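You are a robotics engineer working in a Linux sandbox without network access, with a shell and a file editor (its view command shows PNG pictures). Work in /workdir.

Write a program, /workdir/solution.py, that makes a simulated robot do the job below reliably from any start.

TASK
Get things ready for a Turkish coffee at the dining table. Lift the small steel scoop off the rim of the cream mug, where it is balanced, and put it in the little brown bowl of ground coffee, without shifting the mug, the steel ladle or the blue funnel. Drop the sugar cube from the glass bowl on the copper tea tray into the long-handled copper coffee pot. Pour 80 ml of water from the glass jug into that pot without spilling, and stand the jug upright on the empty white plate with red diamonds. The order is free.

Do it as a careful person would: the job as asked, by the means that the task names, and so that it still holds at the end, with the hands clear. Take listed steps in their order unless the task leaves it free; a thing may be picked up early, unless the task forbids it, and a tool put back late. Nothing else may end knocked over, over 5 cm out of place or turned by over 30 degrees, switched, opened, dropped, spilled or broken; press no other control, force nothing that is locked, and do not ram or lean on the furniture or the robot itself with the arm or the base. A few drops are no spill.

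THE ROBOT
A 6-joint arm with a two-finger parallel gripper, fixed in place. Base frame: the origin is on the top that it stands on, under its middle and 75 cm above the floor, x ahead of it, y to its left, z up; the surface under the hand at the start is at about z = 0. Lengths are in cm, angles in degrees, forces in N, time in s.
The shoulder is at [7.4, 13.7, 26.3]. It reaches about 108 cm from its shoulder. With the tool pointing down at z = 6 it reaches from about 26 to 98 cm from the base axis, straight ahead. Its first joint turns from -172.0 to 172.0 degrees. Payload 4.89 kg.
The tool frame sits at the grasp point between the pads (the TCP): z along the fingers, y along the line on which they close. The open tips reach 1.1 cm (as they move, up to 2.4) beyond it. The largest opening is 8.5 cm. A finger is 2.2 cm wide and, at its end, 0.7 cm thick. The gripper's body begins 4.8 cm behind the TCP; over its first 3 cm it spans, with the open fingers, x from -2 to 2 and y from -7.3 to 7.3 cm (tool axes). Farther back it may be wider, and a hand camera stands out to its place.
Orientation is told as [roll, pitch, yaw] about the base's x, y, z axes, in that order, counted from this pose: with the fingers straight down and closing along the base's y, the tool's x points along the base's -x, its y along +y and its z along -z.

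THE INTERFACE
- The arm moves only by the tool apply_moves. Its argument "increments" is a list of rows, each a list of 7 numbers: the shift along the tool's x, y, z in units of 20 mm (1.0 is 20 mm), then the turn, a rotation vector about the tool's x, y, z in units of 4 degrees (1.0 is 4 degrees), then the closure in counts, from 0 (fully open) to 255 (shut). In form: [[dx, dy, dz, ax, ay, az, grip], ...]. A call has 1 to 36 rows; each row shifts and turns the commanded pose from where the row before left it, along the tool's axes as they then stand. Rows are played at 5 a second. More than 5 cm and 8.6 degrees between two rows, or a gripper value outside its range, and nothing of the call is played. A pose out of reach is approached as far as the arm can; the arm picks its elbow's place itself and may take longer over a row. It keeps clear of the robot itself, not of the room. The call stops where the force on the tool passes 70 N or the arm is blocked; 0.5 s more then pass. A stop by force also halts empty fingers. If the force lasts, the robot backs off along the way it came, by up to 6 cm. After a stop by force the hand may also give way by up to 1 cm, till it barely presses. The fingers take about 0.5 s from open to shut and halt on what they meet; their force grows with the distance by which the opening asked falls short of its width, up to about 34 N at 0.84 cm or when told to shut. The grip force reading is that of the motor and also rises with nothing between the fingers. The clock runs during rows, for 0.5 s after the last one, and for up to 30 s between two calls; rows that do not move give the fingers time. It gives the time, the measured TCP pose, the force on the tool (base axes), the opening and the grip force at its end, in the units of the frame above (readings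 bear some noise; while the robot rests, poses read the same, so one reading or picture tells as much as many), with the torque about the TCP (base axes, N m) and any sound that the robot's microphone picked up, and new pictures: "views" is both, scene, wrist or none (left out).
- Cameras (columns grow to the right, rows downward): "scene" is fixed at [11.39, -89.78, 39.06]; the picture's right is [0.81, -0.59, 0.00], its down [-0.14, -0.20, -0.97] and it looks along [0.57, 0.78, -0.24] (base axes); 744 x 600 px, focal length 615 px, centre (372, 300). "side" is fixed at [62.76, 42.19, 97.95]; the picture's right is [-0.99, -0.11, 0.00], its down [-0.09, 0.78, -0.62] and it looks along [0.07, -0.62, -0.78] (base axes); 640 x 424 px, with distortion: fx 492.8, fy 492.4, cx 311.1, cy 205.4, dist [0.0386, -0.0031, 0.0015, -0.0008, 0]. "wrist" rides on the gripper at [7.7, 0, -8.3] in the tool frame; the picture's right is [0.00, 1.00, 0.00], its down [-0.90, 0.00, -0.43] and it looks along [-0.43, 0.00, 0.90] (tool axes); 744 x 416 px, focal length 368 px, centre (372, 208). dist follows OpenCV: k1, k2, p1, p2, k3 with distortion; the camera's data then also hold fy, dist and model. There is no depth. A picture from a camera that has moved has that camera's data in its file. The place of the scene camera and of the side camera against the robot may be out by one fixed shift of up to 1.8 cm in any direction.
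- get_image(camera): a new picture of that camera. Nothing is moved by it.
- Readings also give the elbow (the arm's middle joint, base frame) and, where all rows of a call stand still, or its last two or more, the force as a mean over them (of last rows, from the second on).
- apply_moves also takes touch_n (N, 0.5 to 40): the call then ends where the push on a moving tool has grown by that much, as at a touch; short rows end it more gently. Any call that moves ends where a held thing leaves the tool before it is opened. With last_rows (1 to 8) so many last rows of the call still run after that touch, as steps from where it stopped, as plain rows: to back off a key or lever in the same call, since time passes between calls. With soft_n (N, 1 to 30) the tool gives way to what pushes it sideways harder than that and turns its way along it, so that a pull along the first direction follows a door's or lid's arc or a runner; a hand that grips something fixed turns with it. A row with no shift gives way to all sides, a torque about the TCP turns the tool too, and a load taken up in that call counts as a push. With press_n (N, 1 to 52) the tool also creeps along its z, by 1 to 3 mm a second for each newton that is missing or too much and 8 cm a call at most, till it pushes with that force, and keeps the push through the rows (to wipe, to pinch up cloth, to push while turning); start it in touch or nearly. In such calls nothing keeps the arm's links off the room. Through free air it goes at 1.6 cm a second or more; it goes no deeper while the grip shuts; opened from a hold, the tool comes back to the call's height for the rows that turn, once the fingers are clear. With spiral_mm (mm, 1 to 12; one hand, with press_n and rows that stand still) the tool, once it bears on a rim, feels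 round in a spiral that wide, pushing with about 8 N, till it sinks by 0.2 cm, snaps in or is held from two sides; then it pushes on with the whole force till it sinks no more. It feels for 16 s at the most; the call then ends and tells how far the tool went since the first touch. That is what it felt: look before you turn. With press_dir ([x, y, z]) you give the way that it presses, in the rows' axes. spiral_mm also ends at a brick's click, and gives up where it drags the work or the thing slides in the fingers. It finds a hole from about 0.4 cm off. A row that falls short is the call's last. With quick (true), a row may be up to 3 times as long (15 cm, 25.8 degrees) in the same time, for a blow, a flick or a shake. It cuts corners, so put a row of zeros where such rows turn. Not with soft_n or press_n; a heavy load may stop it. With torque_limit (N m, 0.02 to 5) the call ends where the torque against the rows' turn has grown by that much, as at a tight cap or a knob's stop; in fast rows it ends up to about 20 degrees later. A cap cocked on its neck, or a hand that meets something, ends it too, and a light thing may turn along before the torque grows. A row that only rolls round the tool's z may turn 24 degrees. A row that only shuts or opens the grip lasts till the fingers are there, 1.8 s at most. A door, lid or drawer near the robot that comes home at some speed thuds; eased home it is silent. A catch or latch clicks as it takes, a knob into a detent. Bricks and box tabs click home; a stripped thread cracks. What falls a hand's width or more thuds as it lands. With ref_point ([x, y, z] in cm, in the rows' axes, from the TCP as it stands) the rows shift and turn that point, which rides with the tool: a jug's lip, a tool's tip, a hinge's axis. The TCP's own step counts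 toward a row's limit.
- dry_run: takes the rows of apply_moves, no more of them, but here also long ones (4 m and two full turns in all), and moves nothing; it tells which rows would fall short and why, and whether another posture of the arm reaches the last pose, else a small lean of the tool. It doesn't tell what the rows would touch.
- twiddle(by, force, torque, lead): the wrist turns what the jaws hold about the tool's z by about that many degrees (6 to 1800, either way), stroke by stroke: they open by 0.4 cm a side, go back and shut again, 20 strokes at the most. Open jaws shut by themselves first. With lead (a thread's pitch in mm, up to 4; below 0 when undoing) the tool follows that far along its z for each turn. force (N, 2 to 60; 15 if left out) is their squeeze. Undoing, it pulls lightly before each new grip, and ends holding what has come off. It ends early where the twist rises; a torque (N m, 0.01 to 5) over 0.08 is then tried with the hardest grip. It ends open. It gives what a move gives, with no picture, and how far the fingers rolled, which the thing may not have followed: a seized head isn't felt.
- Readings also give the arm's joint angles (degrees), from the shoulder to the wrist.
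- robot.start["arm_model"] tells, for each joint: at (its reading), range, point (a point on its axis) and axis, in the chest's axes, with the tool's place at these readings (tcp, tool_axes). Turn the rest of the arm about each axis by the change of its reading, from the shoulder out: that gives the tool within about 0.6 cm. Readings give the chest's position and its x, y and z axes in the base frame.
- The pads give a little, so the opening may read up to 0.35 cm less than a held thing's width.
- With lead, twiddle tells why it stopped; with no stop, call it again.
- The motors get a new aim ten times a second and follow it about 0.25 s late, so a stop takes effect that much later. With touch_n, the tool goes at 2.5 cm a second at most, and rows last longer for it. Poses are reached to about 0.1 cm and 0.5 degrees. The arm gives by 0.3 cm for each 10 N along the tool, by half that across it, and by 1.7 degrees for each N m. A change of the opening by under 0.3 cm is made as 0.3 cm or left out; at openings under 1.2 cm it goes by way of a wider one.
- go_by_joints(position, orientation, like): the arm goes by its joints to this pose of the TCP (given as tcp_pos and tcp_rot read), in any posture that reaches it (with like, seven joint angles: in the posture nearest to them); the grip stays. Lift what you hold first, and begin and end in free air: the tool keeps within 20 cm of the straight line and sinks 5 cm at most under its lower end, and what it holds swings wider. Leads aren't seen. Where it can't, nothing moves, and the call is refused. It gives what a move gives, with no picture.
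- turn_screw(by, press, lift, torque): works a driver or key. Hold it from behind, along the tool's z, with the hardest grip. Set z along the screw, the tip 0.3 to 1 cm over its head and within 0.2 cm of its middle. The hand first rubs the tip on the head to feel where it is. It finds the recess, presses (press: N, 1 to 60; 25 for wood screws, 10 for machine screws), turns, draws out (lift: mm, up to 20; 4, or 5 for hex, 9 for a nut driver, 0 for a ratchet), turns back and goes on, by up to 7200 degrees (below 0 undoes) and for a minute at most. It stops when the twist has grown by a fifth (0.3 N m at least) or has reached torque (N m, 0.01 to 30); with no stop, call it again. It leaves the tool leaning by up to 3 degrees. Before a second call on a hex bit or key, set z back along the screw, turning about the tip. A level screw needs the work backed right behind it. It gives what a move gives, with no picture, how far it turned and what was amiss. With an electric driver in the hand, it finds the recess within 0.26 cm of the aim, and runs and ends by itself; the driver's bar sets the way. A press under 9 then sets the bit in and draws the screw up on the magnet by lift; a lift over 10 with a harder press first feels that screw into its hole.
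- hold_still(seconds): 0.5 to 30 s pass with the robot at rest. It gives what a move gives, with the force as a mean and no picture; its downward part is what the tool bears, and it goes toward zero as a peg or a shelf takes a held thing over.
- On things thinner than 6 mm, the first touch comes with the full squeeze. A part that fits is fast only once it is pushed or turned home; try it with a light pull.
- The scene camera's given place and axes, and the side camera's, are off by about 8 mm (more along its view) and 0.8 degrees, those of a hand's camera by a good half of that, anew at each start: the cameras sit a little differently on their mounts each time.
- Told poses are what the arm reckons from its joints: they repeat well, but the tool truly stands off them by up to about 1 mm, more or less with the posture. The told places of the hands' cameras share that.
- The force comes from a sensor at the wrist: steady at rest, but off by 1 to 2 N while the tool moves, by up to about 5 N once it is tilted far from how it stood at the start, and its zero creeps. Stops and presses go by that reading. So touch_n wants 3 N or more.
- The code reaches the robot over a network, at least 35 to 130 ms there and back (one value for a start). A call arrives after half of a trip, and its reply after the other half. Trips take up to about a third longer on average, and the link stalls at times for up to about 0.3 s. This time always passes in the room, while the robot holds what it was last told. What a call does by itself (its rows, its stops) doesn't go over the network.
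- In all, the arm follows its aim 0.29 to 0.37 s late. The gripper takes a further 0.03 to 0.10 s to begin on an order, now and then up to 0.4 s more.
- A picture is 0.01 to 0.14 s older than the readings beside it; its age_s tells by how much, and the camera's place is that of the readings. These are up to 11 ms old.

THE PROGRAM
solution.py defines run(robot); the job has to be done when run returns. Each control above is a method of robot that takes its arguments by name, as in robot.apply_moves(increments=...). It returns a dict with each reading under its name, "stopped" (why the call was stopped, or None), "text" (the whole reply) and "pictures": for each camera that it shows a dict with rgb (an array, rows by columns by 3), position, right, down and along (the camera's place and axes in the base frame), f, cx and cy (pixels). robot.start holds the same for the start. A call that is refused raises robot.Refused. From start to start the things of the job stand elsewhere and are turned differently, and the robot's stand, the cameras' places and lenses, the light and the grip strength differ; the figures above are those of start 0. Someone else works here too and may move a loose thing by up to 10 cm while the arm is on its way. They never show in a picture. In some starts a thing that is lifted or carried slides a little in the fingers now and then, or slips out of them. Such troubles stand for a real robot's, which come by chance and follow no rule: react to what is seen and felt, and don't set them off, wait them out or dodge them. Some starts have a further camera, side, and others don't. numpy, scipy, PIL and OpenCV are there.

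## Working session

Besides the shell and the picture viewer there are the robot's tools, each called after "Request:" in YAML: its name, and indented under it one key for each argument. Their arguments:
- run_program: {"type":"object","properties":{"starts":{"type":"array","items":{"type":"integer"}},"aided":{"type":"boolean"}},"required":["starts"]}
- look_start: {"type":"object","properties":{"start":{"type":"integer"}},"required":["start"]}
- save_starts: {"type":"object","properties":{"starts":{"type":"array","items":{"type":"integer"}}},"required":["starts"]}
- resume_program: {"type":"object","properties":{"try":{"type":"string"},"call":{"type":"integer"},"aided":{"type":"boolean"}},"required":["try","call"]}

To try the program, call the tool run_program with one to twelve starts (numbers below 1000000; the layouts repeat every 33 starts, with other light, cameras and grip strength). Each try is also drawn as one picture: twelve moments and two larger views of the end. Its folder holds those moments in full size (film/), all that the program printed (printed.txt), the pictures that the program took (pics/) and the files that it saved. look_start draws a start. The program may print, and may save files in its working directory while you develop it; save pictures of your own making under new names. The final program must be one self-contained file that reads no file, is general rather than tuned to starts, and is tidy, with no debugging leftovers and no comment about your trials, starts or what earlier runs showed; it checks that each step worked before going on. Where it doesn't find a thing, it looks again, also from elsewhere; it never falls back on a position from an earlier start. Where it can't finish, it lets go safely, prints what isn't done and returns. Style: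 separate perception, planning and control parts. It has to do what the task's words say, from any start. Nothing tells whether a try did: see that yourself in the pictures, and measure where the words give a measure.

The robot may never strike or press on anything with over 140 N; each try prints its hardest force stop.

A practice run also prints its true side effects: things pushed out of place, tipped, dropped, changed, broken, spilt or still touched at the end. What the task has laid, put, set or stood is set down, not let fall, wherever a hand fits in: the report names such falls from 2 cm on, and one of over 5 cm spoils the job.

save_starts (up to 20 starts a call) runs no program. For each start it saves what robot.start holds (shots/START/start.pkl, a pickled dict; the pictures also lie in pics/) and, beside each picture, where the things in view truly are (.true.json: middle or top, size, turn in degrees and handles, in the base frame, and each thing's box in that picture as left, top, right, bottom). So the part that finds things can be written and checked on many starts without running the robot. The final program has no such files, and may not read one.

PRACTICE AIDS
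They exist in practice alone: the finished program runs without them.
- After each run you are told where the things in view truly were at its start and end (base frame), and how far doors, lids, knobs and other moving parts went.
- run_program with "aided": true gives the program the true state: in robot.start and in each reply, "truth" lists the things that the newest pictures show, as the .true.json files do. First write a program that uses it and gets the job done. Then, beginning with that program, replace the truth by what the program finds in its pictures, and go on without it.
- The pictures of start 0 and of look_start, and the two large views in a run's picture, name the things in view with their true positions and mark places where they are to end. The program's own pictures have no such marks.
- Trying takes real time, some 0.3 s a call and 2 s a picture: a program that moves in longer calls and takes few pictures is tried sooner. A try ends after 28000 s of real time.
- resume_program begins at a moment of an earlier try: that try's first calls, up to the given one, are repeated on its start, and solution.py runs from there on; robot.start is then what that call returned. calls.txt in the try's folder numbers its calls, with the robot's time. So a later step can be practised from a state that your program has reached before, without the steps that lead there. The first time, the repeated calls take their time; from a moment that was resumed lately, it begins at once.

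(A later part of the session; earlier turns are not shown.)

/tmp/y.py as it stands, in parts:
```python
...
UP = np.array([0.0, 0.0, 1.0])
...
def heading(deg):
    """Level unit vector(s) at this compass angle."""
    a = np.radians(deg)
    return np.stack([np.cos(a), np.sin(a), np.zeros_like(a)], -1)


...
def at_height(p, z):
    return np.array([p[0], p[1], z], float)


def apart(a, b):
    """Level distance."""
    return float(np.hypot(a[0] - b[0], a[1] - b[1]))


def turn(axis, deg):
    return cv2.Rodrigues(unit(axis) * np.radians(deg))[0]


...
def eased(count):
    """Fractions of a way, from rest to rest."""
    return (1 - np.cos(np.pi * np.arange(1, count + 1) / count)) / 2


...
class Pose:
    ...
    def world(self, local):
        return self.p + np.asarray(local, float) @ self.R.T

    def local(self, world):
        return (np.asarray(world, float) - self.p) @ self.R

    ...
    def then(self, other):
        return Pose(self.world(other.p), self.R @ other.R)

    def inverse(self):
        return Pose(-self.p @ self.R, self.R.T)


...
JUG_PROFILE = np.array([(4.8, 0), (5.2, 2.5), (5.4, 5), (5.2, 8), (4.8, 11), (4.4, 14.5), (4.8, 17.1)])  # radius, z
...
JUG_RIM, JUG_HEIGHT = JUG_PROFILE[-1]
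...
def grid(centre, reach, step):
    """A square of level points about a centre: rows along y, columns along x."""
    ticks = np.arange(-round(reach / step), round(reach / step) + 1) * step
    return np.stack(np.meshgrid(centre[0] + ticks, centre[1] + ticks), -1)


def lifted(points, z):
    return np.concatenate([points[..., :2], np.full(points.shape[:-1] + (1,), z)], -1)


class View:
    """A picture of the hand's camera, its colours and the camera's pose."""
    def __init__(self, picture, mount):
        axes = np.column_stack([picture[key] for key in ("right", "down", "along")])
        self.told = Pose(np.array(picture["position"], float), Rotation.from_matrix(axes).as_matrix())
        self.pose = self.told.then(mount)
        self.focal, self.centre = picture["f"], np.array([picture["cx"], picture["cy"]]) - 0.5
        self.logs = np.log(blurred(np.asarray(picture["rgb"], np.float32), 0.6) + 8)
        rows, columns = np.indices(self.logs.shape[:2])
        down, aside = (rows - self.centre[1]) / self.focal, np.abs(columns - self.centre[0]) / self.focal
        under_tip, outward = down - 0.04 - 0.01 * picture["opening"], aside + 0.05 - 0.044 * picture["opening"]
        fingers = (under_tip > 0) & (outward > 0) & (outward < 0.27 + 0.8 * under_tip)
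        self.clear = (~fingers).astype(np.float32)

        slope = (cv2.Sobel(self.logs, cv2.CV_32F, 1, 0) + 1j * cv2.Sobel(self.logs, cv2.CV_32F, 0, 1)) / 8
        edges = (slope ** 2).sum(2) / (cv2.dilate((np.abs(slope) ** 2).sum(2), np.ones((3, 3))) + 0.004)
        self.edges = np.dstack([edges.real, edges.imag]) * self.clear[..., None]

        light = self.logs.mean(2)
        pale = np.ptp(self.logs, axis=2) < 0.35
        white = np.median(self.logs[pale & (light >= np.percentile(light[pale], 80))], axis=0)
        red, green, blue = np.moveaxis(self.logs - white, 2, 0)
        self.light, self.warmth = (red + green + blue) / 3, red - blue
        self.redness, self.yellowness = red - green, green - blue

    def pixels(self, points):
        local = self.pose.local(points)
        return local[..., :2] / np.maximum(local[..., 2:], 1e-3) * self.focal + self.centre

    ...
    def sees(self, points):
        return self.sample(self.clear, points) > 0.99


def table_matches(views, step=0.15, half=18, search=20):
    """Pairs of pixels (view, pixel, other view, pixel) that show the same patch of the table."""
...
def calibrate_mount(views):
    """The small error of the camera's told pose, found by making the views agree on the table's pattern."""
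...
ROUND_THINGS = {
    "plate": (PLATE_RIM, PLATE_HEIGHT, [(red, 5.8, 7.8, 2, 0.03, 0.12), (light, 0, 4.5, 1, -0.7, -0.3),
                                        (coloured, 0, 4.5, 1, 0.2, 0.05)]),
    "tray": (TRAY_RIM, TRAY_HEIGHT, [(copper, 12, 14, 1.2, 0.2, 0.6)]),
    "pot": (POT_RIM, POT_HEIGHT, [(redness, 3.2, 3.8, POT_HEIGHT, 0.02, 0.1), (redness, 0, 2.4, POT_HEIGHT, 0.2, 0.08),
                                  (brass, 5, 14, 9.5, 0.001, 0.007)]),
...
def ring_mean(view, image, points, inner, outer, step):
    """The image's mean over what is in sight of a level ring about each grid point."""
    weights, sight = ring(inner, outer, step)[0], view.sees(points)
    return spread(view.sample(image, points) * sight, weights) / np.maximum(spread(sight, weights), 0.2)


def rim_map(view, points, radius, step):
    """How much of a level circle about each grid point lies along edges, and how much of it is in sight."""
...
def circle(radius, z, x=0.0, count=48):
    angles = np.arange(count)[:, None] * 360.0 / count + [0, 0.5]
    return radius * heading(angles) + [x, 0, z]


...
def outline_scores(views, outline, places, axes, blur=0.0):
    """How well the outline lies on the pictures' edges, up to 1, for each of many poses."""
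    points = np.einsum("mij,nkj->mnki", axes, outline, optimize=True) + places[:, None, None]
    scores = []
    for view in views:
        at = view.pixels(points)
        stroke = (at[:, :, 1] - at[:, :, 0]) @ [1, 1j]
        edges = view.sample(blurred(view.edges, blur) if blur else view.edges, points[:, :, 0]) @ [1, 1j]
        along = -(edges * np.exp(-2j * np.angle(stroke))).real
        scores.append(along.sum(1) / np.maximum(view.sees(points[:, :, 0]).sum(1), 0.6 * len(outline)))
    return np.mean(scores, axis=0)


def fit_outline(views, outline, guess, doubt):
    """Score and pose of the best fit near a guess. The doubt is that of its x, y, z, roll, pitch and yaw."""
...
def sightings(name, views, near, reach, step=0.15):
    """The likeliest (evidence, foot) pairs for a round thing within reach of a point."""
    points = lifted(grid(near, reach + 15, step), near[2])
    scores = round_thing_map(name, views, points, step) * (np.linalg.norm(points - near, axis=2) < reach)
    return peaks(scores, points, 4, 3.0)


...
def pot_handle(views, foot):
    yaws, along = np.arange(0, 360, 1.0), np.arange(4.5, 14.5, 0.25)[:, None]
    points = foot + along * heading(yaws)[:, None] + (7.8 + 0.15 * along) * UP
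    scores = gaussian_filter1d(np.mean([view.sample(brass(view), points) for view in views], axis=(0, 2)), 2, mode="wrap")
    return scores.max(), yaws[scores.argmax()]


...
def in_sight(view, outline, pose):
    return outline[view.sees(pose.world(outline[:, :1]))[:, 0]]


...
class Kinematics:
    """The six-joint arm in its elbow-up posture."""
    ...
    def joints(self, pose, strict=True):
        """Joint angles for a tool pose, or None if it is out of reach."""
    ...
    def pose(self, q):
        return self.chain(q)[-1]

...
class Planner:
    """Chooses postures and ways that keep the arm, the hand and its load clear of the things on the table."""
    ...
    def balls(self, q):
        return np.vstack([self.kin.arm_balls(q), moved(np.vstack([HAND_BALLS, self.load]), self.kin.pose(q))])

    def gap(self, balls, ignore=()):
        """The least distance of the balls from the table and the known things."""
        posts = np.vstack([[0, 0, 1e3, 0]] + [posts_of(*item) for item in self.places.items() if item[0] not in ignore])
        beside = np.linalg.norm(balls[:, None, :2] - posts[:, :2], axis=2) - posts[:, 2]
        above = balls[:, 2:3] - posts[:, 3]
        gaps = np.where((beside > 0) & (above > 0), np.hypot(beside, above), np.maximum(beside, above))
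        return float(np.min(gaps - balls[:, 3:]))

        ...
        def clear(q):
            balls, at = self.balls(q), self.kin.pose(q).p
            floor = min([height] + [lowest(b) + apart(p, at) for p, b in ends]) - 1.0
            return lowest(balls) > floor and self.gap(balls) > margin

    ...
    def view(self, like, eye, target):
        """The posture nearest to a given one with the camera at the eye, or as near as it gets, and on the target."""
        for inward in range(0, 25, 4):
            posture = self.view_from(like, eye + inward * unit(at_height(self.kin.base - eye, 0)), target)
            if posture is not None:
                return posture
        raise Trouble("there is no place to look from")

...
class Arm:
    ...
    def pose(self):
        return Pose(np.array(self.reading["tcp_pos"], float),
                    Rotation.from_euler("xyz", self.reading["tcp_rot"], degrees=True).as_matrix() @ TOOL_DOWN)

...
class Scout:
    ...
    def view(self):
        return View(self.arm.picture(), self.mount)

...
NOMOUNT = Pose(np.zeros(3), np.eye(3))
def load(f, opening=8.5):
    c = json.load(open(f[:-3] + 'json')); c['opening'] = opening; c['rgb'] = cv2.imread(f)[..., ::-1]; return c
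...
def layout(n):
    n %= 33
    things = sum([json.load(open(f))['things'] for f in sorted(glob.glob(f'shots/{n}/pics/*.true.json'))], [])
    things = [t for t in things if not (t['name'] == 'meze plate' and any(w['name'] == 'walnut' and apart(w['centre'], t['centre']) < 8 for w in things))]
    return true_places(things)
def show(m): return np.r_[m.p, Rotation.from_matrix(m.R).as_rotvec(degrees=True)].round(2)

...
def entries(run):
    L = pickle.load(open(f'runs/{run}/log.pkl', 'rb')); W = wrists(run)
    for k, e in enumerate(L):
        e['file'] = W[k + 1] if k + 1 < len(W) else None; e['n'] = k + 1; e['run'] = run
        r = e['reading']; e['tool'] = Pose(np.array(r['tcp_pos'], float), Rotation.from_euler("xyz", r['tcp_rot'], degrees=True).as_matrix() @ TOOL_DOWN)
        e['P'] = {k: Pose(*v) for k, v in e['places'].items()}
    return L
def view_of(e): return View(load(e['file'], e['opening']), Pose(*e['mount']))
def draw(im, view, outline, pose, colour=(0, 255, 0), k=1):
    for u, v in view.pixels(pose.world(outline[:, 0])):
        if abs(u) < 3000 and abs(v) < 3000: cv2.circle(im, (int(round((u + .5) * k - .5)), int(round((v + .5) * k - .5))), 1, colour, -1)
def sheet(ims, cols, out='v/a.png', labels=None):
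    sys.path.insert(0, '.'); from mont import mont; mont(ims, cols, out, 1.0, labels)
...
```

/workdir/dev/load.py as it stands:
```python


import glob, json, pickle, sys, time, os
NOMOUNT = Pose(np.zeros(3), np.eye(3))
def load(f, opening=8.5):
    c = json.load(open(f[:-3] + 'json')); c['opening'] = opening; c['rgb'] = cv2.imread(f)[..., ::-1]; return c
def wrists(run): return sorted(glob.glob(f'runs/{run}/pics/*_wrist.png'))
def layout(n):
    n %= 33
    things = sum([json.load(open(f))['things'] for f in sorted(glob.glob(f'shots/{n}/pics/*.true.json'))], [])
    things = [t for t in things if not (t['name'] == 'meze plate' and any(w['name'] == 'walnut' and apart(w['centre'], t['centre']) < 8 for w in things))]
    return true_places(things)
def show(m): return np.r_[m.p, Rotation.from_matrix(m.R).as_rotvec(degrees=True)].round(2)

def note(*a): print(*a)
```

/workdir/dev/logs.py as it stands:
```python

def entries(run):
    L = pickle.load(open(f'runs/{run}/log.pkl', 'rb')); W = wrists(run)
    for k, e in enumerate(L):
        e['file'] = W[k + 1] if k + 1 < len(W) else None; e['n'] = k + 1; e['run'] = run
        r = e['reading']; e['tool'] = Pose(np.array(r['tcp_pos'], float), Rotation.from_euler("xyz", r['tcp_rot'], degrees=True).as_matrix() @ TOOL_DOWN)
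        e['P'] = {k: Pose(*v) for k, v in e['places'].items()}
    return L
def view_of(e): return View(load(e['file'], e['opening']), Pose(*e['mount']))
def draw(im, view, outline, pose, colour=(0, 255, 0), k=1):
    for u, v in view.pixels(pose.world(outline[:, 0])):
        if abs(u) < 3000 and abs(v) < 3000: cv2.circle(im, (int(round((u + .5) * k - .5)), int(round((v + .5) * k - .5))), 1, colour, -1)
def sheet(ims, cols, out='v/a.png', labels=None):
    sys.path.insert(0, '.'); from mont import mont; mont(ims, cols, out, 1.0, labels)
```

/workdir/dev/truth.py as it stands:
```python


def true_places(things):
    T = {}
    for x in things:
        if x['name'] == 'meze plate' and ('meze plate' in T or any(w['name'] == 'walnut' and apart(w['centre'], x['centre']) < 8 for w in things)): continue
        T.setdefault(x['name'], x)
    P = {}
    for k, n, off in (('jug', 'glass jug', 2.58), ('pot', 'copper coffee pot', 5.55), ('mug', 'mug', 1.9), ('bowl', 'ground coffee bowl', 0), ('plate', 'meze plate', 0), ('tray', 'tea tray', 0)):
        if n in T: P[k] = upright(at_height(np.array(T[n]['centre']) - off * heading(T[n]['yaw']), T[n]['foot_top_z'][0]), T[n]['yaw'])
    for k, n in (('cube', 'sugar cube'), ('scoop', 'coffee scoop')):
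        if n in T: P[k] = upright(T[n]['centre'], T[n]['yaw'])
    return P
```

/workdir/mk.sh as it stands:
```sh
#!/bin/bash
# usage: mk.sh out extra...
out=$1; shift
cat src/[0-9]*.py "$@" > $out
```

View /workdir/v/a.png

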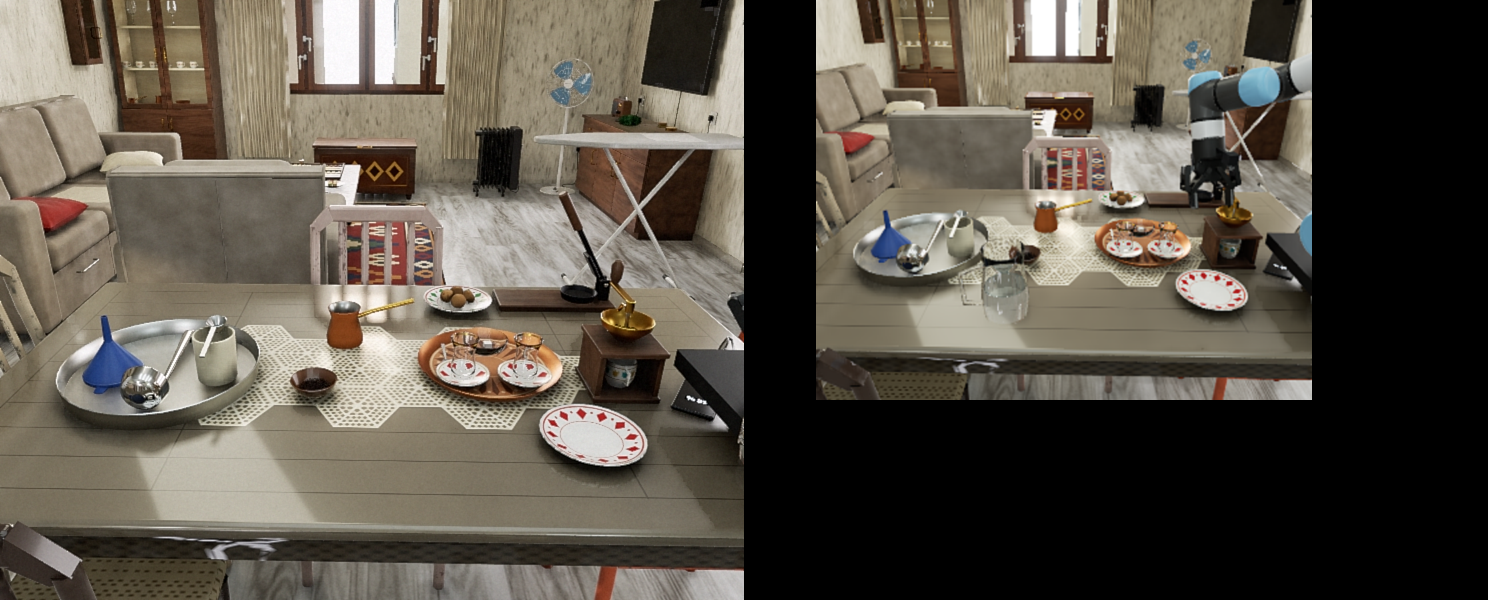

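View /workdir/v/b.png

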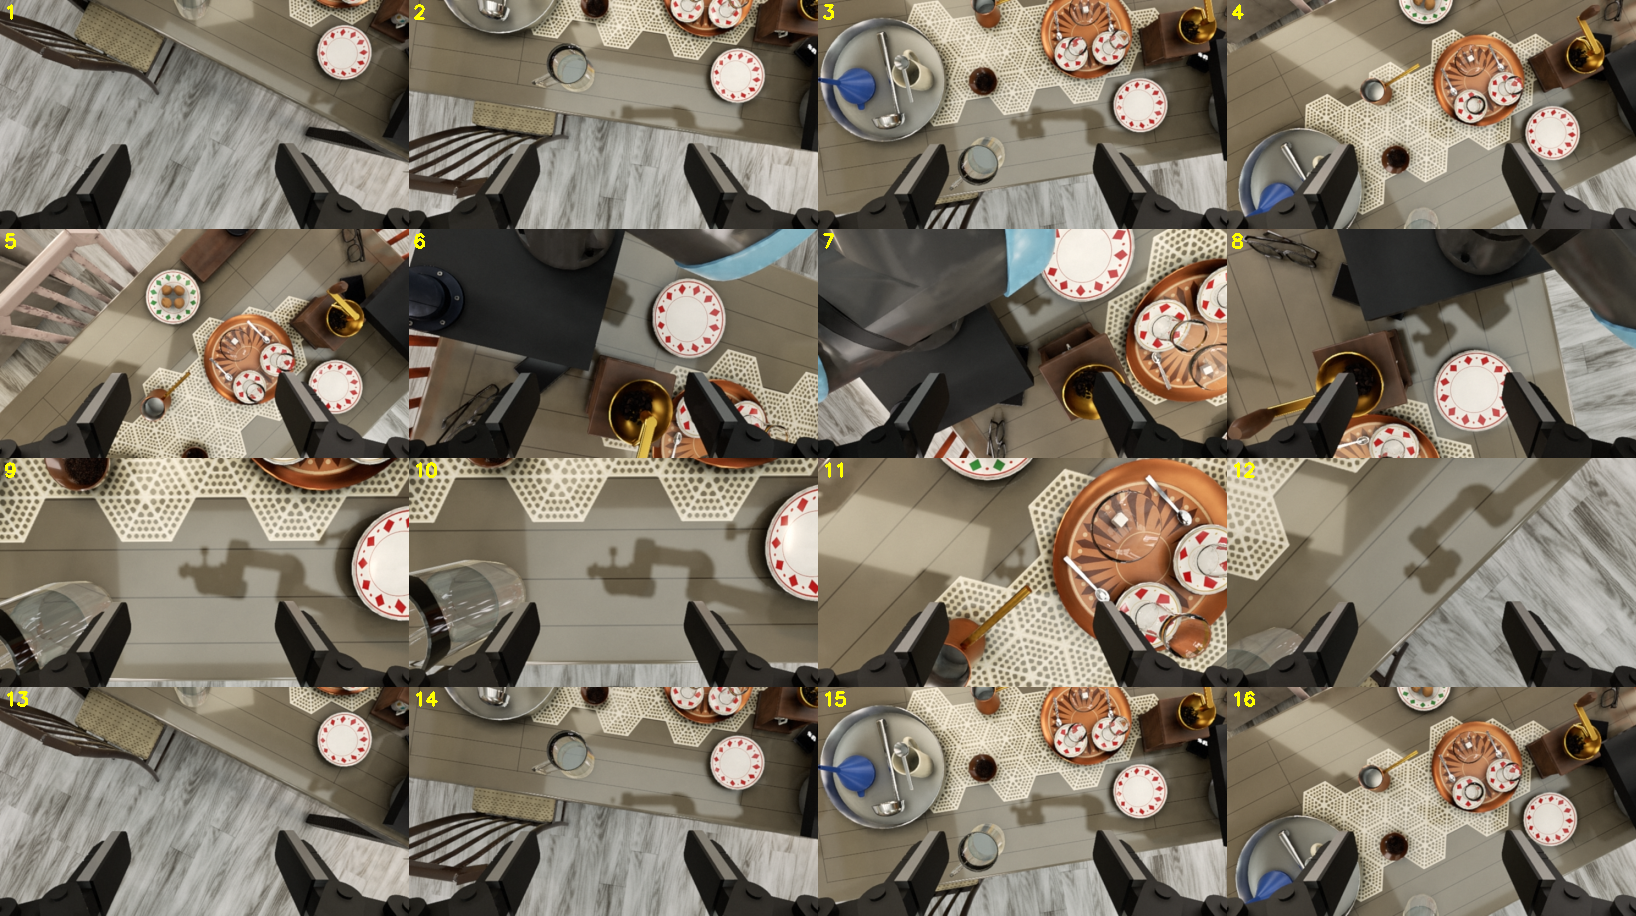

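```bash
cd /workdir; cat > /tmp/x4.py <<'E'
for s in (2,3,4,7,13,16,27,29):
    L=entries(f'017_start{s}')
    V=[View(load(e['file']),NOMOUNT) for e in L[:5]]
    t0=time.time(); M=table_matches(V); t1=time.time()
    m=calibrate_mount(V); t2=time.time()
    print(s,len(M),round(t1-t0,1),round(t2-t1,1),show(m), show(Pose(*L[9]['mount'])) if len(L)>9 else None)
    T=layout(s)
    for name in ('bowl','mug','pot','plate','tray','jug'):
        f=sightings(name,V,np.array([61,0,0.]),70,0.25)
        print('    ',name,[(round(a,2),round(apart(p,T[name].p),1)) for a,p in f] if name in T else [(round(a,2),p[:2].round()) for a,p in f])
E
./mk.sh /tmp/y.py dev/truth.py dev/load.py dev/logs.py /tmp/x4.py && python3 /tmp/y.py
```

```text
2 557 1.3 2.6 [0. 0. 0. 0. 0. 0.] [-0.03 -0.21  0.12 -0.41  0.64 -0.32]
     bowl [(0.85, 0.9), (0.1, 55.3), (0.09, 55.6), (0.08, 2.2)]
     mug [(0.59, 1.4), (0.54, 3.0), (0.31, 10.8), (0.29, 13.2)]
     pot [(0.71, 1.1), (0.26, 63.2), (0.24, 14.4), (0.24, 25.5)]
     plate [(0.93, 1.0), (0.08, 2.9), (0.06, 3.8), (0.06, 2.7)]
     tray [(0.67, 0.9), (0.28, 2.1), (0.18, 2.7), (0.11, 2.9)]
     jug [(0.84, 0.6), (0.76, 32.3), (0.36, 33.5), (0.35, 25.2)]
3 511 1.2 2.1 [ 0.  0.  0. -0. -0. -0.] [ 0.34  0.34 -0.61 -0.09 -0.43 -0.35]
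     bowl [(0.82, 0.8), (0.1, 44.1), (0.1, 43.5), (0.09, 2.3)]
     mug [(0.59, 4.3), (0.55, 1.7), (0.37, 46.6), (0.34, 11.0)]
     pot [(0.65, 1.1), (0.27, 26.1), (0.25, 67.0), (0.25, 15.2)]
     plate [(0.93, 0.2), (0.05, 2.9), (0.04, 3.1), (0.03, 2.8)]
     tray [(0.6, array([ 47., -32.])), (0.25, array([ 44., -30.])), (0.18, array([ 47., -29.])), (0.12, array([ 46., -35.]))]
     jug [(0.91, 0.7), (0.72, 49.4), (0.39, 40.7), (0.37, 52.1)]
4 447 1.2 2.1 [ 0.  0.  0. -0.  0.  0.] [-0.5  -0.11  1.05  0.34  0.32  0.62]
     bowl [(0.88, 0.7), (0.14, 65.1), (0.1, 2.4), (0.08, 57.8)]
     mug [(0.59, 0.4), (0.56, 3.3), (0.31, 37.9), (0.31, 12.4)]
     pot [(0.67, 0.5), (0.29, 67.5), (0.27, 25.4), (0.23, 75.8)]
     plate [(0.89, 0.8), (0.01, 3.2), (0.01, 2.9), (0.01, 2.3)]
     tray [(0.81, array([ 46., -32.])), (0.25, array([ 44., -31.])), (0.19, array([ 48., -30.])), (0.12, array([ 46., -29.]))]
     jug [(0.85, 0.5), (0.73, 39.2), (0.46, 41.9), (0.42, 30.8)]
7 528 1.0 2.5 [-66.79   0.32  65.92   0.    76.66   0.  ] None
     bowl [(0.0, 115.2), (0.0, 115.2), (0.0, 115.2), (0.0, 115.2)]
     mug [(0.23, 83.5), (0.16, 38.5), (0.15, 67.3), (0.15, 64.5)]
     pot [(0.0, 109.4), (0.0, 109.4), (0.0, 109.4), (0.0, 109.4)]
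     plate [(0.0, 103.6), (0.0, 103.6), (0.0, 103.6), (0.0, 103.6)]
     tray [(0.0, array([111., -49.])), (0.0, array([108., -48.])), (0.0, array([104., -45.])), (0.0, array([ 90., -64.]))]
     jug [(0.42, 47.5), (0.3, 37.9), (0.27, 44.7), (0.26, 58.7)]
13 631 1.0 2.1 [32.06  6.29 31.09 -0.17 -0.97 -9.75] [25.62  5.8  24.11 -0.12 -1.61 -7.27]
     bowl [(0.2, 64.4), (0.13, 66.9), (0.06, 66.9), (0.04, 61.3)]
     mug [(0.4, 50.4), (0.33, 52.3), (0.28, 59.7), (0.24, 52.0)]
     pot [(0.28, 52.4), (0.26, 67.7), (0.22, 71.7), (0.21, 58.6)]
     plate [(0.01, 8.2), (0.0, 12.3), (0.0, 9.0), (0.0, 15.3)]
     tray [(0.02, 31.3), (0.01, 36.1), (0.01, 33.1), (0.01, 33.2)]
     jug [(0.55, 30.4), (0.37, 59.6), (0.36, 55.5), (0.33, 55.5)]
16 579 1.8 2.8 [ 0. -0. -0.  0.  0.  0.] [-0.01  0.19  0.08  0.02 -0.24  0.04]
     bowl [(0.87, 0.4), (0.12, 53.4), (0.1, 53.9), (0.08, 61.0)]
     mug [(0.61, 0.7), (0.53, 3.5), (0.34, 36.6), (0.27, 34.7)]
     pot [(0.67, 0.6), (0.27, 67.5), (0.27, 25.9), (0.26, 15.6)]
     plate [(0.96, 0.3), (0.06, 3.1), (0.04, 2.9), (0.04, 2.8)]
     tray [(0.71, array([ 46., -32.])), (0.24, array([ 44., -30.])), (0.19, array([ 48., -29.])), (0.12, array([ 46., -35.]))]
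     jug [(0.83, 0.5), (0.75, 42.2), (0.41, 40.5), (0.4, 60.3)]
27 602 0.9 2.2 [-0.  0. -0.  0. -0. -0.] [ 0.03  0.72 -0.13  0.04 -0.15  0.12]
     bowl [(0.77, 0.8), (0.38, 56.9), (0.25, 57.7), (0.18, 58.7)]
     mug [(0.58, 0.6), (0.37, 3.1), (0.27, 87.2), (0.24, 17.4)]
     pot [(0.64, 0.3), (0.3, 16.5), (0.25, 17.1), (0.22, 41.1)]
     plate [(0.94, 0.9), (0.03, 2.1), (0.01, 2.8), (0.01, 2.8)]
     tray [(0.71, array([64., 17.])), (0.16, array([66., 15.])), (0.16, array([67., 18.])), (0.12, array([62., 15.]))]
     jug [(0.85, 0.8), (0.49, 54.0), (0.45, 47.3), (0.37, 49.7)]
29 557 1.3 1.8 [-0.  0. -0.  0. -0.  0.] [-0.05 -0.25 -0.4  -0.23 -0.01 -0.  ]
     bowl [(0.76, 0.6), (0.17, 66.9), (0.1, 3.0), (0.09, 70.5)]
     mug [(0.66, 0.5), (0.3, 54.1), (0.29, 38.5), (0.29, 55.3)]
     pot [(0.62, 0.3), (0.28, 8.2), (0.23, 30.7), (0.22, 16.0)]
     plate [(0.94, 0.6), (0.06, 3.5), (0.05, 3.0), (0.05, 2.6)]
     tray [(0.57, array([71., 25.])), (0.21, array([74., 25.])), (0.19, array([73., 22.])), (0.1, array([69., 22.]))]
     jug [(0.79, 0.4), (0.39, 44.4), (0.38, 50.4), (0.35, 47.0)]
```

```bash
cd /workdir; cat > /tmp/x4.py <<'E'
L=entries('017_start13')
ims=[]
for n in (6,8,5,4):
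    e=L[n-1]; v=View(load(e['file']),NOMOUNT); im=cv2.imread(e['file'])
    for z,c in ((10,(0,255,0)),):
        for x in range(-10,31,5):
            for y in range(-30,31,5):
                u,w=v.pixels(np.array([x,y,z],float)); 
                if 0<u<744 and 0<w<416:
                    cv2.circle(im,(int(u),int(w)),2,c,-1)
                    if x%10==0 and y%10==0: cv2.putText(im,f'{x},{y}',(int(u),int(w)),0,0.4,c,1)
    ims.append(im)
sheet(ims,2)
for s in (0,13,16,2,23,27,29):
    things = sum([json.load(open(f))['things'] for f in sorted(glob.glob(f'shots/{s}/pics/*.true.json'))], [])
    seen=set()
    for t in things:
        if 'size' in t and t.get('foot_top_z',[0,0])[1]>11.5 and t['name'] not in seen and abs(t['foot_top_z'][0])<3: seen.add(t['name']); print(s,t['name'],t['centre'],t['size'],t['yaw'],t['foot_top_z'])
E
./mk.sh /tmp/y.py dev/truth.py dev/load.py dev/logs.py /tmp/x4.py && python3 /tmp/y.py
```

```text
0 funnel [122.0, -26.0, 6.7] [13.5, 11.5, 12.5] 90.0 [0.4, 12.9]
0 glass jug [81.9, -1.9, 8.5] [16.2, 10.5, 17.0] 66.0 [0.0, 17.0]
13 funnel [122.0, -26.0, 6.7] [13.5, 11.5, 12.5] 90.0 [0.4, 12.9]
13 glass jug [85.9, 2.1, 8.5] [16.2, 10.5, 17.0] 33.0 [0.0, 17.0]
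13 hand coffee mill [23.5, -25.0, 8.5] [12.4, 12.4, 16.9] 180.0 [0.0, 16.9]
16 funnel [122.0, -26.0, 6.7] [13.5, 11.5, 12.5] 90.0 [0.4, 12.9]
16 glass jug [75.3, -0.5, 8.5] [16.2, 10.5, 17.0] -5.0 [0.0, 17.0]
16 hand coffee mill [23.5, -25.0, 8.5] [12.4, 12.4, 16.9] 180.0 [0.0, 16.9]
2 funnel [122.0, -26.0, 6.7] [13.5, 11.5, 12.5] 90.0 [0.4, 12.9]
2 glass jug [81.8, -6.3, 8.5] [16.2, 10.5, 17.0] 70.0 [0.0, 17.0]
23 funnel [15.6, -39.6, 6.7] [13.5, 11.5, 12.5] -45.0 [0.4, 12.9]
23 glass jug [67.6, -15.0, 8.5] [16.2, 10.5, 17.0] 5.0 [0.0, 17.0]
27 funnel [15.6, -39.6, 6.7] [13.5, 11.5, 12.5] -45.0 [0.4, 12.9]
27 glass jug [74.0, -30.0, 8.5] [16.2, 10.5, 17.0] -130.0 [0.0, 17.0]
29 funnel [22.6, -32.5, 6.7] [13.5, 11.5, 12.5] -45.0 [0.4, 12.9]
29 glass jug [63.2, -14.2, 8.5] [16.2, 10.5, 17.0] -135.0 [0.0, 17.0]
```

View /workdir/v/a.png

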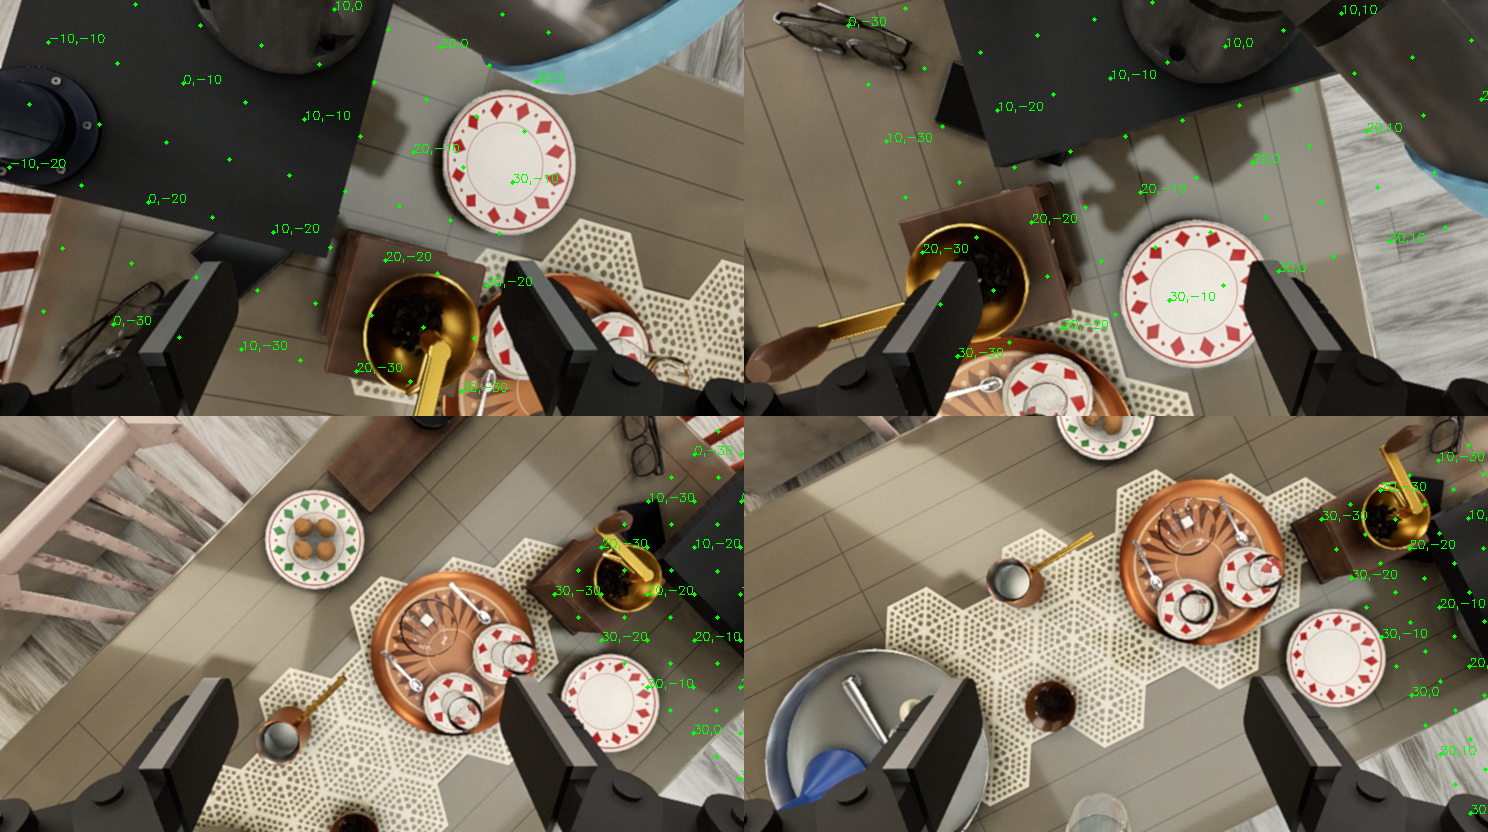

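```bash
cd /workdir; cat > /tmp/x4.py <<'E'
def parts(name, view, foot, step=0.15):
    radius, height, rings = ROUND_THINGS[name]; points=lifted(grid(foot,16,step),0); c=len(points)//2
    score, seen = rim_map(view, points + height * UP, radius, step)
    return [round(float(score[c-2:c+3,c-2:c+3].max()),2), round(float(seen[c,c]),2)]+[round(float(ring_mean(view, colour(view), points + z * UP, inner, outer, step)[c,c]),3) for colour, inner, outer, z, a, b in rings]
for s in (2,3,4,13,16,27):
    for e in entries(f'017_start{s}'):
        if e['tag'].endswith('pour_water/peek') and e['n']<35 or e['n'] in (87,88) and s==13:
            v=view_of(e); T=layout(s)['pot']
            print(s,e['n'],parts('pot',v,T.p), round(pot_handle([v],T.p)[0],2), v.pixels(T.p+8.3*UP).round())
ROUND_THINGS['mill']=(5.0,16.9,[(brass,3,5,16,0.1,0.4)])
for s in (2,3,4,7,13,16,27,29):
    V=[View(load(e['file']),NOMOUNT) for e in entries(f'017_start{s}')[:5]]
    print(s,[(round(a,2),p[:2].round()) for a,p in sightings('mill',V,np.array([61,0,0.]),70,0.25)])
E
./mk.sh /tmp/y.py dev/truth.py dev/load.py dev/logs.py /tmp/x4.py && python3 /tmp/y.py; tail -22 runs/017_start29/notes.txt | cut -c1-150
```

```text
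2 21 [0.73, 1.0, 0.132, 0.023, 0.019] 0.73 [549. 150.]
2 22 [0.72, 1.0, 0.133, 0.019, 0.019] 0.73 [551. 151.]
2 23 [0.74, 1.0, 0.143, 0.02, 0.019] 0.73 [551. 150.]
3 21 [0.7, 1.0, 0.161, 0.021, 0.01] 0.49 [545. 144.]
3 22 [0.7, 1.0, 0.16, 0.027, 0.011] 0.5 [546. 146.]
3 23 [0.68, 1.0, 0.155, 0.024, 0.011] 0.52 [547. 144.]
4 21 [0.67, 1.0, 0.141, -0.008, 0.006] 0.3 [560. 150.]
4 22 [0.69, 1.0, 0.148, -0.007, 0.007] 0.33 [566. 149.]
4 23 [0.7, 1.0, 0.144, -0.007, 0.007] 0.33 [565. 150.]
13 87 [0.67, 1.0, 0.182, -0.009, 0.012] 0.52 [551. 140.]
13 88 [0.68, 1.0, 0.178, -0.011, 0.012] 0.52 [551. 142.]
16 21 [0.72, 1.0, 0.149, -0.016, 0.019] 0.74 [551. 152.]
16 22 [0.71, 1.0, 0.16, -0.016, 0.018] 0.73 [550. 149.]
16 23 [0.72, 1.0, 0.158, -0.015, 0.018] 0.72 [550. 149.]
27 21 [0.67, 0.98, 0.194, 0.001, 0.0] 0.65 [495. 194.]
27 22 [0.8, 1.0, 0.188, -0.021, 0.023] 0.75 [540.  91.]
27 23 [0.69, 0.96, 0.197, -0.002, 0.0] 0.64 [493. 195.]
27 24 [0.32, 1.0, 0.102, -0.018, 0.0] 0.1 [396. 169.]
27 25 [0.82, 1.0, 0.194, 0.02, 0.017] 0.6 [577. 206.]
27 26 [0.7, 0.98, 0.2, 0.004, 0.0] 0.65 [494. 194.]
27 33 [0.69, 0.98, 0.192, 0.002, 0.0] 0.61 [494. 194.]
27 34 [0.79, 1.0, 0.182, -0.022, 0.023] 0.77 [538.  91.]
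2 [(0.43, array([ 26., -26.])), (0.25, array([ 28., -24.])), (0.17, array([ 28., -29.])), (0.15, array([ 25., -24.]))]
3 [(0.47, array([ 26., -26.])), (0.25, array([ 28., -24.])), (0.15, array([ 26., -29.])), (0.13, array([ 24., -24.]))]
4 [(0.72, array([ 24., -26.])), (0.27, array([ 27., -27.])), (0.12, array([ 26., -30.])), (0.1, array([ 24., -23.]))]
7 [(0.53, array([ 26., -27.])), (0.16, array([ 28., -29.])), (0.09, array([ 25., -24.])), (0.08, array([ 29., -26.]))]
13 [(0.47, array([ 26., -27.])), (0.28, array([ 28., -25.])), (0.15, array([ 26., -30.])), (0.14, array([ 24., -24.]))]
16 [(0.48, array([ 25., -26.])), (0.26, array([ 28., -25.])), (0.16, array([ 25., -23.])), (0.13, array([ 26., -29.]))]
27 [(0.64, array([84., 29.])), (0.21, array([86., 30.])), (0.15, array([83., 32.])), (0.14, array([88., 32.]))]
29 [(0.63, array([91., 34.])), (0.29, array([93., 36.])), (0.19, array([92., 42.])), (0.11, array([89., 36.]))]
398 pic 61 as_main/_run_code/drop_cube/find/find/inspect/look 8.52
398 found pot [42.37 11.19  0.  ] 46 err [-0.01 -0.09  0.  ] 1
404 pic 62 as_main/_run_code/drop_cube/find/find/inspect/look 8.52
406 pic 63 as_main/_run_code/drop_cube/find/find/inspect/look 8.52
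411 pic 64 as_main/_run_code/drop_cube/find/find/inspect/look 8.52
411 found cube [66.78 30.52  2.17] 48 err [-0.02 -0.08  0.67] -1
415 pic 65 _run_module_as_main/_run_code/drop_cube/hover 2.96
415 confirm cube 0.7 [-0.04  0.02  0.  ]
426 pic 66 _run_module_as_main/_run_code/drop_cube/hover 1.6
426    true in tool [0.04 0.01 2.42] tilt 0 F [0.7, -0.7, -0.1]
426 confirm pot 0.4 [-0.17 -0.08  0.  ]
438 pic 67 _run_module_as_main/_run_code/drop_cube/look 8.52
438 floor change 0.8123496770858765
438 TROUBLE there is no free way for the arm [39.19, 8.06, 20.5] 8.52 [0.9, 0.0, -1.2]
438 pic 68 _run_module_as_main/_run_code/let_go 8.52
438 TROUBLE there is no free way for the arm [39.18, 8.08, 21.97] 8.52 [0.6, -0.7, -0.8]
442 pic 69 _run_module_as_main/_run_code/let_go 8.52
442 TROUBLE there is no free way for the arm [39.18, 8.08, 21.97] 8.52 [0.6, -0.7, -0.8]
446 pic 70 _run_module_as_main/_run_code/let_go 8.52
446 TROUBLE there is no free way for the arm [39.17, 8.08, 22.07] 8.52 [1.2, -0.8, -1.0]
449 pic 71 _run_module_as_main/_run_code/let_go 8.52
449 cpu 101
```

```bash
cd /workdir; cat > /tmp/x4.py <<'E'
L=entries('017_start29'); e=L[67]
start=pickle.load(open('shots/29/start.pkl','rb')); kin=Kinematics(start); pl=Planner(kin,e['P'])
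print({k:v.p.round(1) for k,v in e['P'].items()})
q0=kin.joints(e['tool'],False); near=e['P']['bowl'].p
q1=pl.view(q0,at_height(near,28),at_height(near,2)); print(q0.round(),q1.round(),kin.pose(q1).p)
for q in (q0,q1): b=pl.balls(q); print(pl.gap(b),(b[:,2]-b[:,3]).min())
for lift in (0,10,20,40):
    out=[]
    for t in eased(12):
        q=q0+(q1-q0)*t-lift*np.sqrt(max(np.sin(np.pi*t),0))*np.array([0,1,0,1,0,0]); b=pl.balls(q)
        out.append((round(pl.gap(b),1),round((b[:,2]-b[:,3]).min(),1),round(apart(kin.pose(q).p,e['tool'].p),1)))
    print(lift,[tuple(map(float,o)) for o in out])
E
./mk.sh /tmp/y.py dev/truth.py dev/load.py dev/logs.py /tmp/x4.py && python3 /tmp/y.py
```

```text
{'scoop': array([ 32.9, -12.4,  10.7]), 'mug': array([ 34. , -13.7,   0.1]), 'bowl': array([45.7, -4.1,  0. ]), 'pot': array([42.3, 11. ,  0. ]), 'tray': array([71.4, 24.7,  0. ]), 'plate': array([102.2,  13.4,   0. ]), 'jug': array([ 64. , -14.1,   0. ]), 'cube': array([66.7, 30.5,  2.2])}
[-25. -25. 151. 133.  71. 111.] [-43. -15. 153. 148.  73. 123.] [41.46520309 -5.2646376  17.55882242]
9.864386668159543 18.15645134867565
4.0892470491137 15.21367402280281
0 [(9.8, 18.1, 0.2), (9.7, 18.0, 0.9), (9.5, 17.7, 2.0), (9.5, 17.4, 3.4), (9.6, 17.1, 5.1), (9.0, 16.7, 6.8), (7.6, 16.3, 8.6), (6.4, 15.9, 10.2), (5.4, 15.6, 11.6), (4.7, 15.4, 12.6), (4.2, 15.3, 13.3), (4.1, 15.2, 13.5)]
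10 [(10.4, 18.7, 0.5), (10.8, 19.0, 0.9), (11.1, 19.3, 1.4), (11.3, 19.3, 2.3), (11.5, 19.3, 3.5), (10.9, 19.0, 5.1), (9.5, 18.6, 6.9), (8.1, 18.0, 8.7), (6.8, 17.3, 10.4), (5.7, 16.6, 11.8), (4.8, 15.9, 12.9), (4.1, 15.2, 13.5)]
20 [(10.9, 19.2, 1.1), (11.8, 20.0, 2.0), (12.5, 20.6, 2.7), (13.0, 20.9, 3.2), (13.3, 21.0, 3.7), (13.0, 20.8, 4.4), (11.6, 20.4, 5.6), (9.9, 19.7, 7.3), (8.3, 18.8, 9.2), (6.7, 17.7, 11.0), (5.3, 16.5, 12.5), (4.1, 15.2, 13.5)]
40 [(12.0, 20.1, 2.5), (13.8, 21.6, 4.9), (15.2, 22.4, 6.9), (16.2, 22.8, 8.3), (16.5, 22.9, 8.8), (16.4, 22.8, 8.4), (15.5, 22.6, 7.3), (13.4, 22.1, 6.6), (11.1, 21.1, 7.4), (8.7, 19.5, 9.4), (6.3, 17.6, 11.6), (4.1, 15.2, 13.5)]
```

```bash
cd /workdir; python3 - <<'E'
import re
s=open('src/20_view.py').read()
s=s.replace("        self.edges = np.dstack([edges.real, edges.imag]) * self.clear[..., None]\n","        self.edges = np.dstack([edges.real, edges.imag])\n")
open('src/20_view.py','w').write(s)
s=open('src/32_outline.py').read()
s=s.replace("""        along = -(edges * np.exp(-2j * np.angle(stroke))).real
        scores.append(along.sum(1) / np.maximum(view.sees(points[:, :, 0]).sum(1), 0.6 * len(outline)))
""","""        seen = view.sees(points[:, :, 0])
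        along = -(edges * np.exp(-2j * np.angle(stroke))).real * seen
        scores.append(along.sum(1) / np.maximum(seen.sum(1), 0.6 * len(outline)))
""")
open('src/32_outline.py','w').write(s)
E
cat > /tmp/x4.py <<'E'
import copy
PADS = Pose(np.array([4.35, 0, 12.8]), np.eye(3))
def bare(view):
    v = copy.copy(view); v.clear = np.ones_like(view.clear); return v
def rim(view, jug): return in_sight(view, np.vstack([circle(r, JUG_HEIGHT, count=200) for r in (4.85, 4.62)]), jug)
def body(view, jug):
    rings = np.vstack([circle(r, z, count=240) for r, z in JUG_PROFILE[:4]])
    out = rings[cv2.convexHull(view.pixels(jug.world(rings[:, 0])).astype(np.float32), returnPoints=False).ravel()]
    return out[out[:, 0, 2] < 6]
ims=[]
for run,ns in (('017_start4',range(20,26)),('017_start2',range(20,26)),('017_start3',range(20,26)),('017_start27',range(20,27)),('017_start16',range(20,26)),('017_start13',range(86,91))):
    L=entries(run); print(run)
    for n in ns:
        e=L[n-1]; v=bare(view_of(e)); im=cv2.imread(e['file'])
        pinch=Pose(e['hold'][1],e['hold'][2]); jug=e['tool'].then(pinch.inverse())
        t=[x for x in e['truth'] if x['name']=='glass jug'][0]; tr=e['tool'].local(t['centre']); t0=time.time()
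        C=[jug.then(PADS).then(Pose(np.zeros(3),turn([0,1,0],-tilt))).then(PADS.inverse()).then(Pose(np.array([0.2,0.15,-sl]),np.eye(3))) for tilt in (0,4,8) for sl in np.arange(-0.8,4.5,0.05)]
        full=np.vstack([circle(r, JUG_HEIGHT, count=200) for r in (4.85, 4.62)])
        sc=[outline_scores([v],in_sight(v,full,c),c.p[None],c.R[None],0)[0] for c in C]
        c=C[int(np.argmax(sc))]; o=np.vstack([rim(v,c),body(v,c)])
        s,f=fit_outline([v],o-PADS.p,c.then(PADS),[0.1,0.1,0.15,1.2,1.5,0]); f=f.then(PADS.inverse())
        sb=outline_scores([v],body(v,f),f.p[None],f.R[None])[0]; sr=outline_scores([v],rim(v,f),f.p[None],f.R[None])[0]
        d=PADS.inverse().then(jug.inverse()).then(f).then(PADS); cc=2.58*heading(e['hold'][3])+8.5*UP
        print('  ',n,round(max(sc),2),round(sr,2),round(sb,2),show(d)[:5],'centre err',(e['tool'].local(f.world(cc))-tr).round(2),'true z',tr[2].round(2),'tilt',round(np.degrees(np.arccos(f.R[2,2])),1),t['tilt'],round(time.time()-t0,2))
        draw(im,v,o,f)
        if n in (21,24): ims.append(im)
sheet(ims[:4]+ims[-2:],2)
E
./mk.sh /tmp/y.py dev/truth.py dev/load.py dev/logs.py /tmp/x4.py && python3 /tmp/y.py
```

```text
017_start4
   20 0.38 0.55 0.24 [ 0.2   0.23  0.1  -1.06  0.75] centre err [ 0.17  0.26 -0.19] true z 4.35 tilt 1.2 0 0.42
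   21 0.25 0.48 0.27 [ 0.11  0.18  0.11 -0.96  0.5 ] centre err [ 0.24  0.16 -0.16] true z 4.32 tilt 1.2 1 0.41
   22 0.34 0.49 0.27 [ 0.15  0.18  0.06 -1.02  0.58] centre err [ 0.23  0.26 -0.15] true z 4.34 tilt 1.3 1 0.59
   23 0.28 0.49 0.26 [ 0.12  0.17  0.1  -1.05  0.59] centre err [ 0.24  0.25 -0.17] true z 4.32 tilt 1.2 1 0.44
   24 0.26 0.48 0.17 [ 0.05  0.09  0.05 -1.15  1.02] centre err [ 0.07 -0.03 -0.15] true z 4.34 tilt 1.8 1 0.4
   25 0.34 0.48 0.23 [ 0.04  0.12  0.1  -1.37  1.29] centre err [ 0.13 -0.11 -0.18] true z 4.31 tilt 1.8 0 0.44
017_start2
   20 0.33 0.45 0.56 [ 0.07  0.11  0.3  -0.8   0.98] centre err [ 0.2  -0.01 -0.19] true z 4.06 tilt 1.3 1 0.5
   21 0.28 0.49 0.31 [ 0.01  0.05  0.02 -0.73  0.6 ] centre err [ 0.2  -0.06 -0.38] true z 4.56 tilt 1.2 0 0.67
   22 0.3 0.48 0.3 [ 0.04  0.03 -0.33  0.01  0.28] centre err [ 0.1  -0.04 -0.28] true z 4.84 tilt 0.6 1 0.51
   23 0.33 0.46 0.35 [ 0.04 -0.01 -0.92  1.43 -0.79] centre err [ 0.11 -0.13 -0.08] true z 5.33 tilt 1.6 2 0.56
   24 0.26 0.45 0.5 [ 0.05 -0.03 -0.9   1.01 -0.44] centre err [ 0.11 -0.02 -0.17] true z 5.38 tilt 0.8 1 0.54
   25 0.32 0.46 0.47 [ 0.12  0.07 -1.19  1.91 -1.39] centre err [ 0.12  0.04 -0.3 ] true z 5.87 tilt 2.4 3 0.75
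017_start3
   20 0.48 0.57 0.18 [-0.13  0.14  0.23 -1.44  3.15] centre err [ 0.1  -0.39 -0.3 ] true z 4.21 tilt 3.5 1 0.55
   21 0.27 0.48 0.34 [ 0.14  0.04  0.41 -0.81  1.48] centre err [ 0.06  0.12 -0.37] true z 4.16 tilt 1.7 1 0.6
   22 0.27 0.48 0.33 [ 0.14  0.04  0.41 -0.76  1.46] centre err [ 0.06  0.06 -0.38] true z 4.18 tilt 1.5 1 0.55
   23 0.28 0.43 0.33 [ 0.15 -0.01 -0.27 -0.58  0.8 ] centre err [ 0.01  0.06 -0.29] true z 4.79 tilt 0.9 0 0.69
   24 0.21 0.4 0.19 [ 0.33 -0.01 -0.84  0.09 -0.16] centre err [ 0.    0.23 -0.23] true z 5.33 tilt 0.4 1 0.68
   25 0.23 0.41 0.22 [ 0.22 -0.09 -1.08  0.66 -0.52] centre err [-0.01  0.16 -0.04] true z 5.37 tilt 0.8 1 0.68
017_start27
   20 0.34 0.44 0.33 [ 0.18  0.06  0.38 -0.75  1.04] centre err [ 0.22  0.21 -0.28] true z 4.13 tilt 1.2 1 0.62
   21 0.29 0.46 0.21 [-0.03 -0.08  0.26 -1.36  2.62] centre err [-0.05 -0.15 -0.24] true z 4.14 tilt 3.0 1 0.52
   22 0.28 0.43 0.25 [ 0.06 -0.06  0.22 -0.37  1.1 ] centre err [ 0.08  0.04 -0.09] true z 4.07 tilt 0.9 1 0.54
   23 0.31 0.48 0.23 [-0.12 -0.16  0.11 -1.3   2.9 ] centre err [-0.05 -0.23 -0.07] true z 4.1 tilt 2.8 1 0.51
   24 0.27 0.44 0.25 [ 0.08 -0.07  0.2  -0.41  0.73] centre err [ 0.16  0.08 -0.11] true z 4.14 tilt 0.6 1 0.62
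   25 0.27 0.47 0.19 [-0.04 -0.1   0.23 -1.1   2.58] centre err [ 0.06 -0.2  -0.18] true z 4.11 tilt 2.7 1 0.64
   26 0.29 0.48 0.21 [-0.19 -0.12  0.27 -1.98  4.05] centre err [-0.11 -0.41 -0.32] true z 4.15 tilt 4.4 1 0.72
017_start16
   20 0.25 0.44 0.51 [ 0.24  0.17  0.2  -0.53  0.83] centre err [ 0.22  0.18 -0.32] true z 4.31 tilt 0.9 1 0.65
   21 0.33 0.42 0.43 [ 0.21  0.1  -0.69  0.93 -0.31] centre err [0.17 0.11 0.04] true z 4.94 tilt 1.1 1 0.8
   22 0.29 0.41 0.41 [ 0.23  0.1  -0.68  0.97 -0.3 ] centre err [0.18 0.1  0.05] true z 4.94 tilt 0.9 1 0.53
   23 0.27 0.41 0.44 [ 0.23  0.16 -0.88  2.05 -0.67] centre err [0.18 0.17 0.03] true z 5.21 tilt 2.2 2 0.64
   24 0.25 0.44 0.36 [ 0.16 -0.02 -1.46  1.06 -6.45] centre err [-0.29 -0.11 -0.56] true z 6.61 tilt 6.5 9 0.66
   25 0.19 0.27 0.29 [-0.02 -0.14 -3.59 -4.01 -2.81] centre err [-0.51 -0.95  0.39] true z 7.43 tilt 4.9 9 1.2
017_start13
   86 0.26 0.47 0.3 [ 0.24  0.21  0.47 -0.22  1.39] centre err [ 0.15  0.26 -0.14] true z 3.85 tilt 1.6 1 0.45
   87 0.25 0.45 0.32 [ 0.26  0.05 -0.35 -0.45  0.61] centre err [0.02 0.12 0.02] true z 4.57 tilt 1.0 1 0.57
   88 0.3 0.44 0.29 [ 0.25  0.07 -0.33 -0.37  0.54] centre err [ 0.03  0.21 -0.01] true z 4.58 tilt 0.8 1 0.67
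   89 0.29 0.42 0.33 [ 0.32  0.17 -0.37 -0.57  0.49] centre err [ 0.13  0.18 -0.22] true z 4.84 tilt 1.0 1 0.8
   90 0.38 0.39 0.24 [ 0.35  0.27 -0.73 -0.19  0.02] centre err [ 0.2   0.24 -0.32] true z 5.3 tilt 1.1 0 0.7
```

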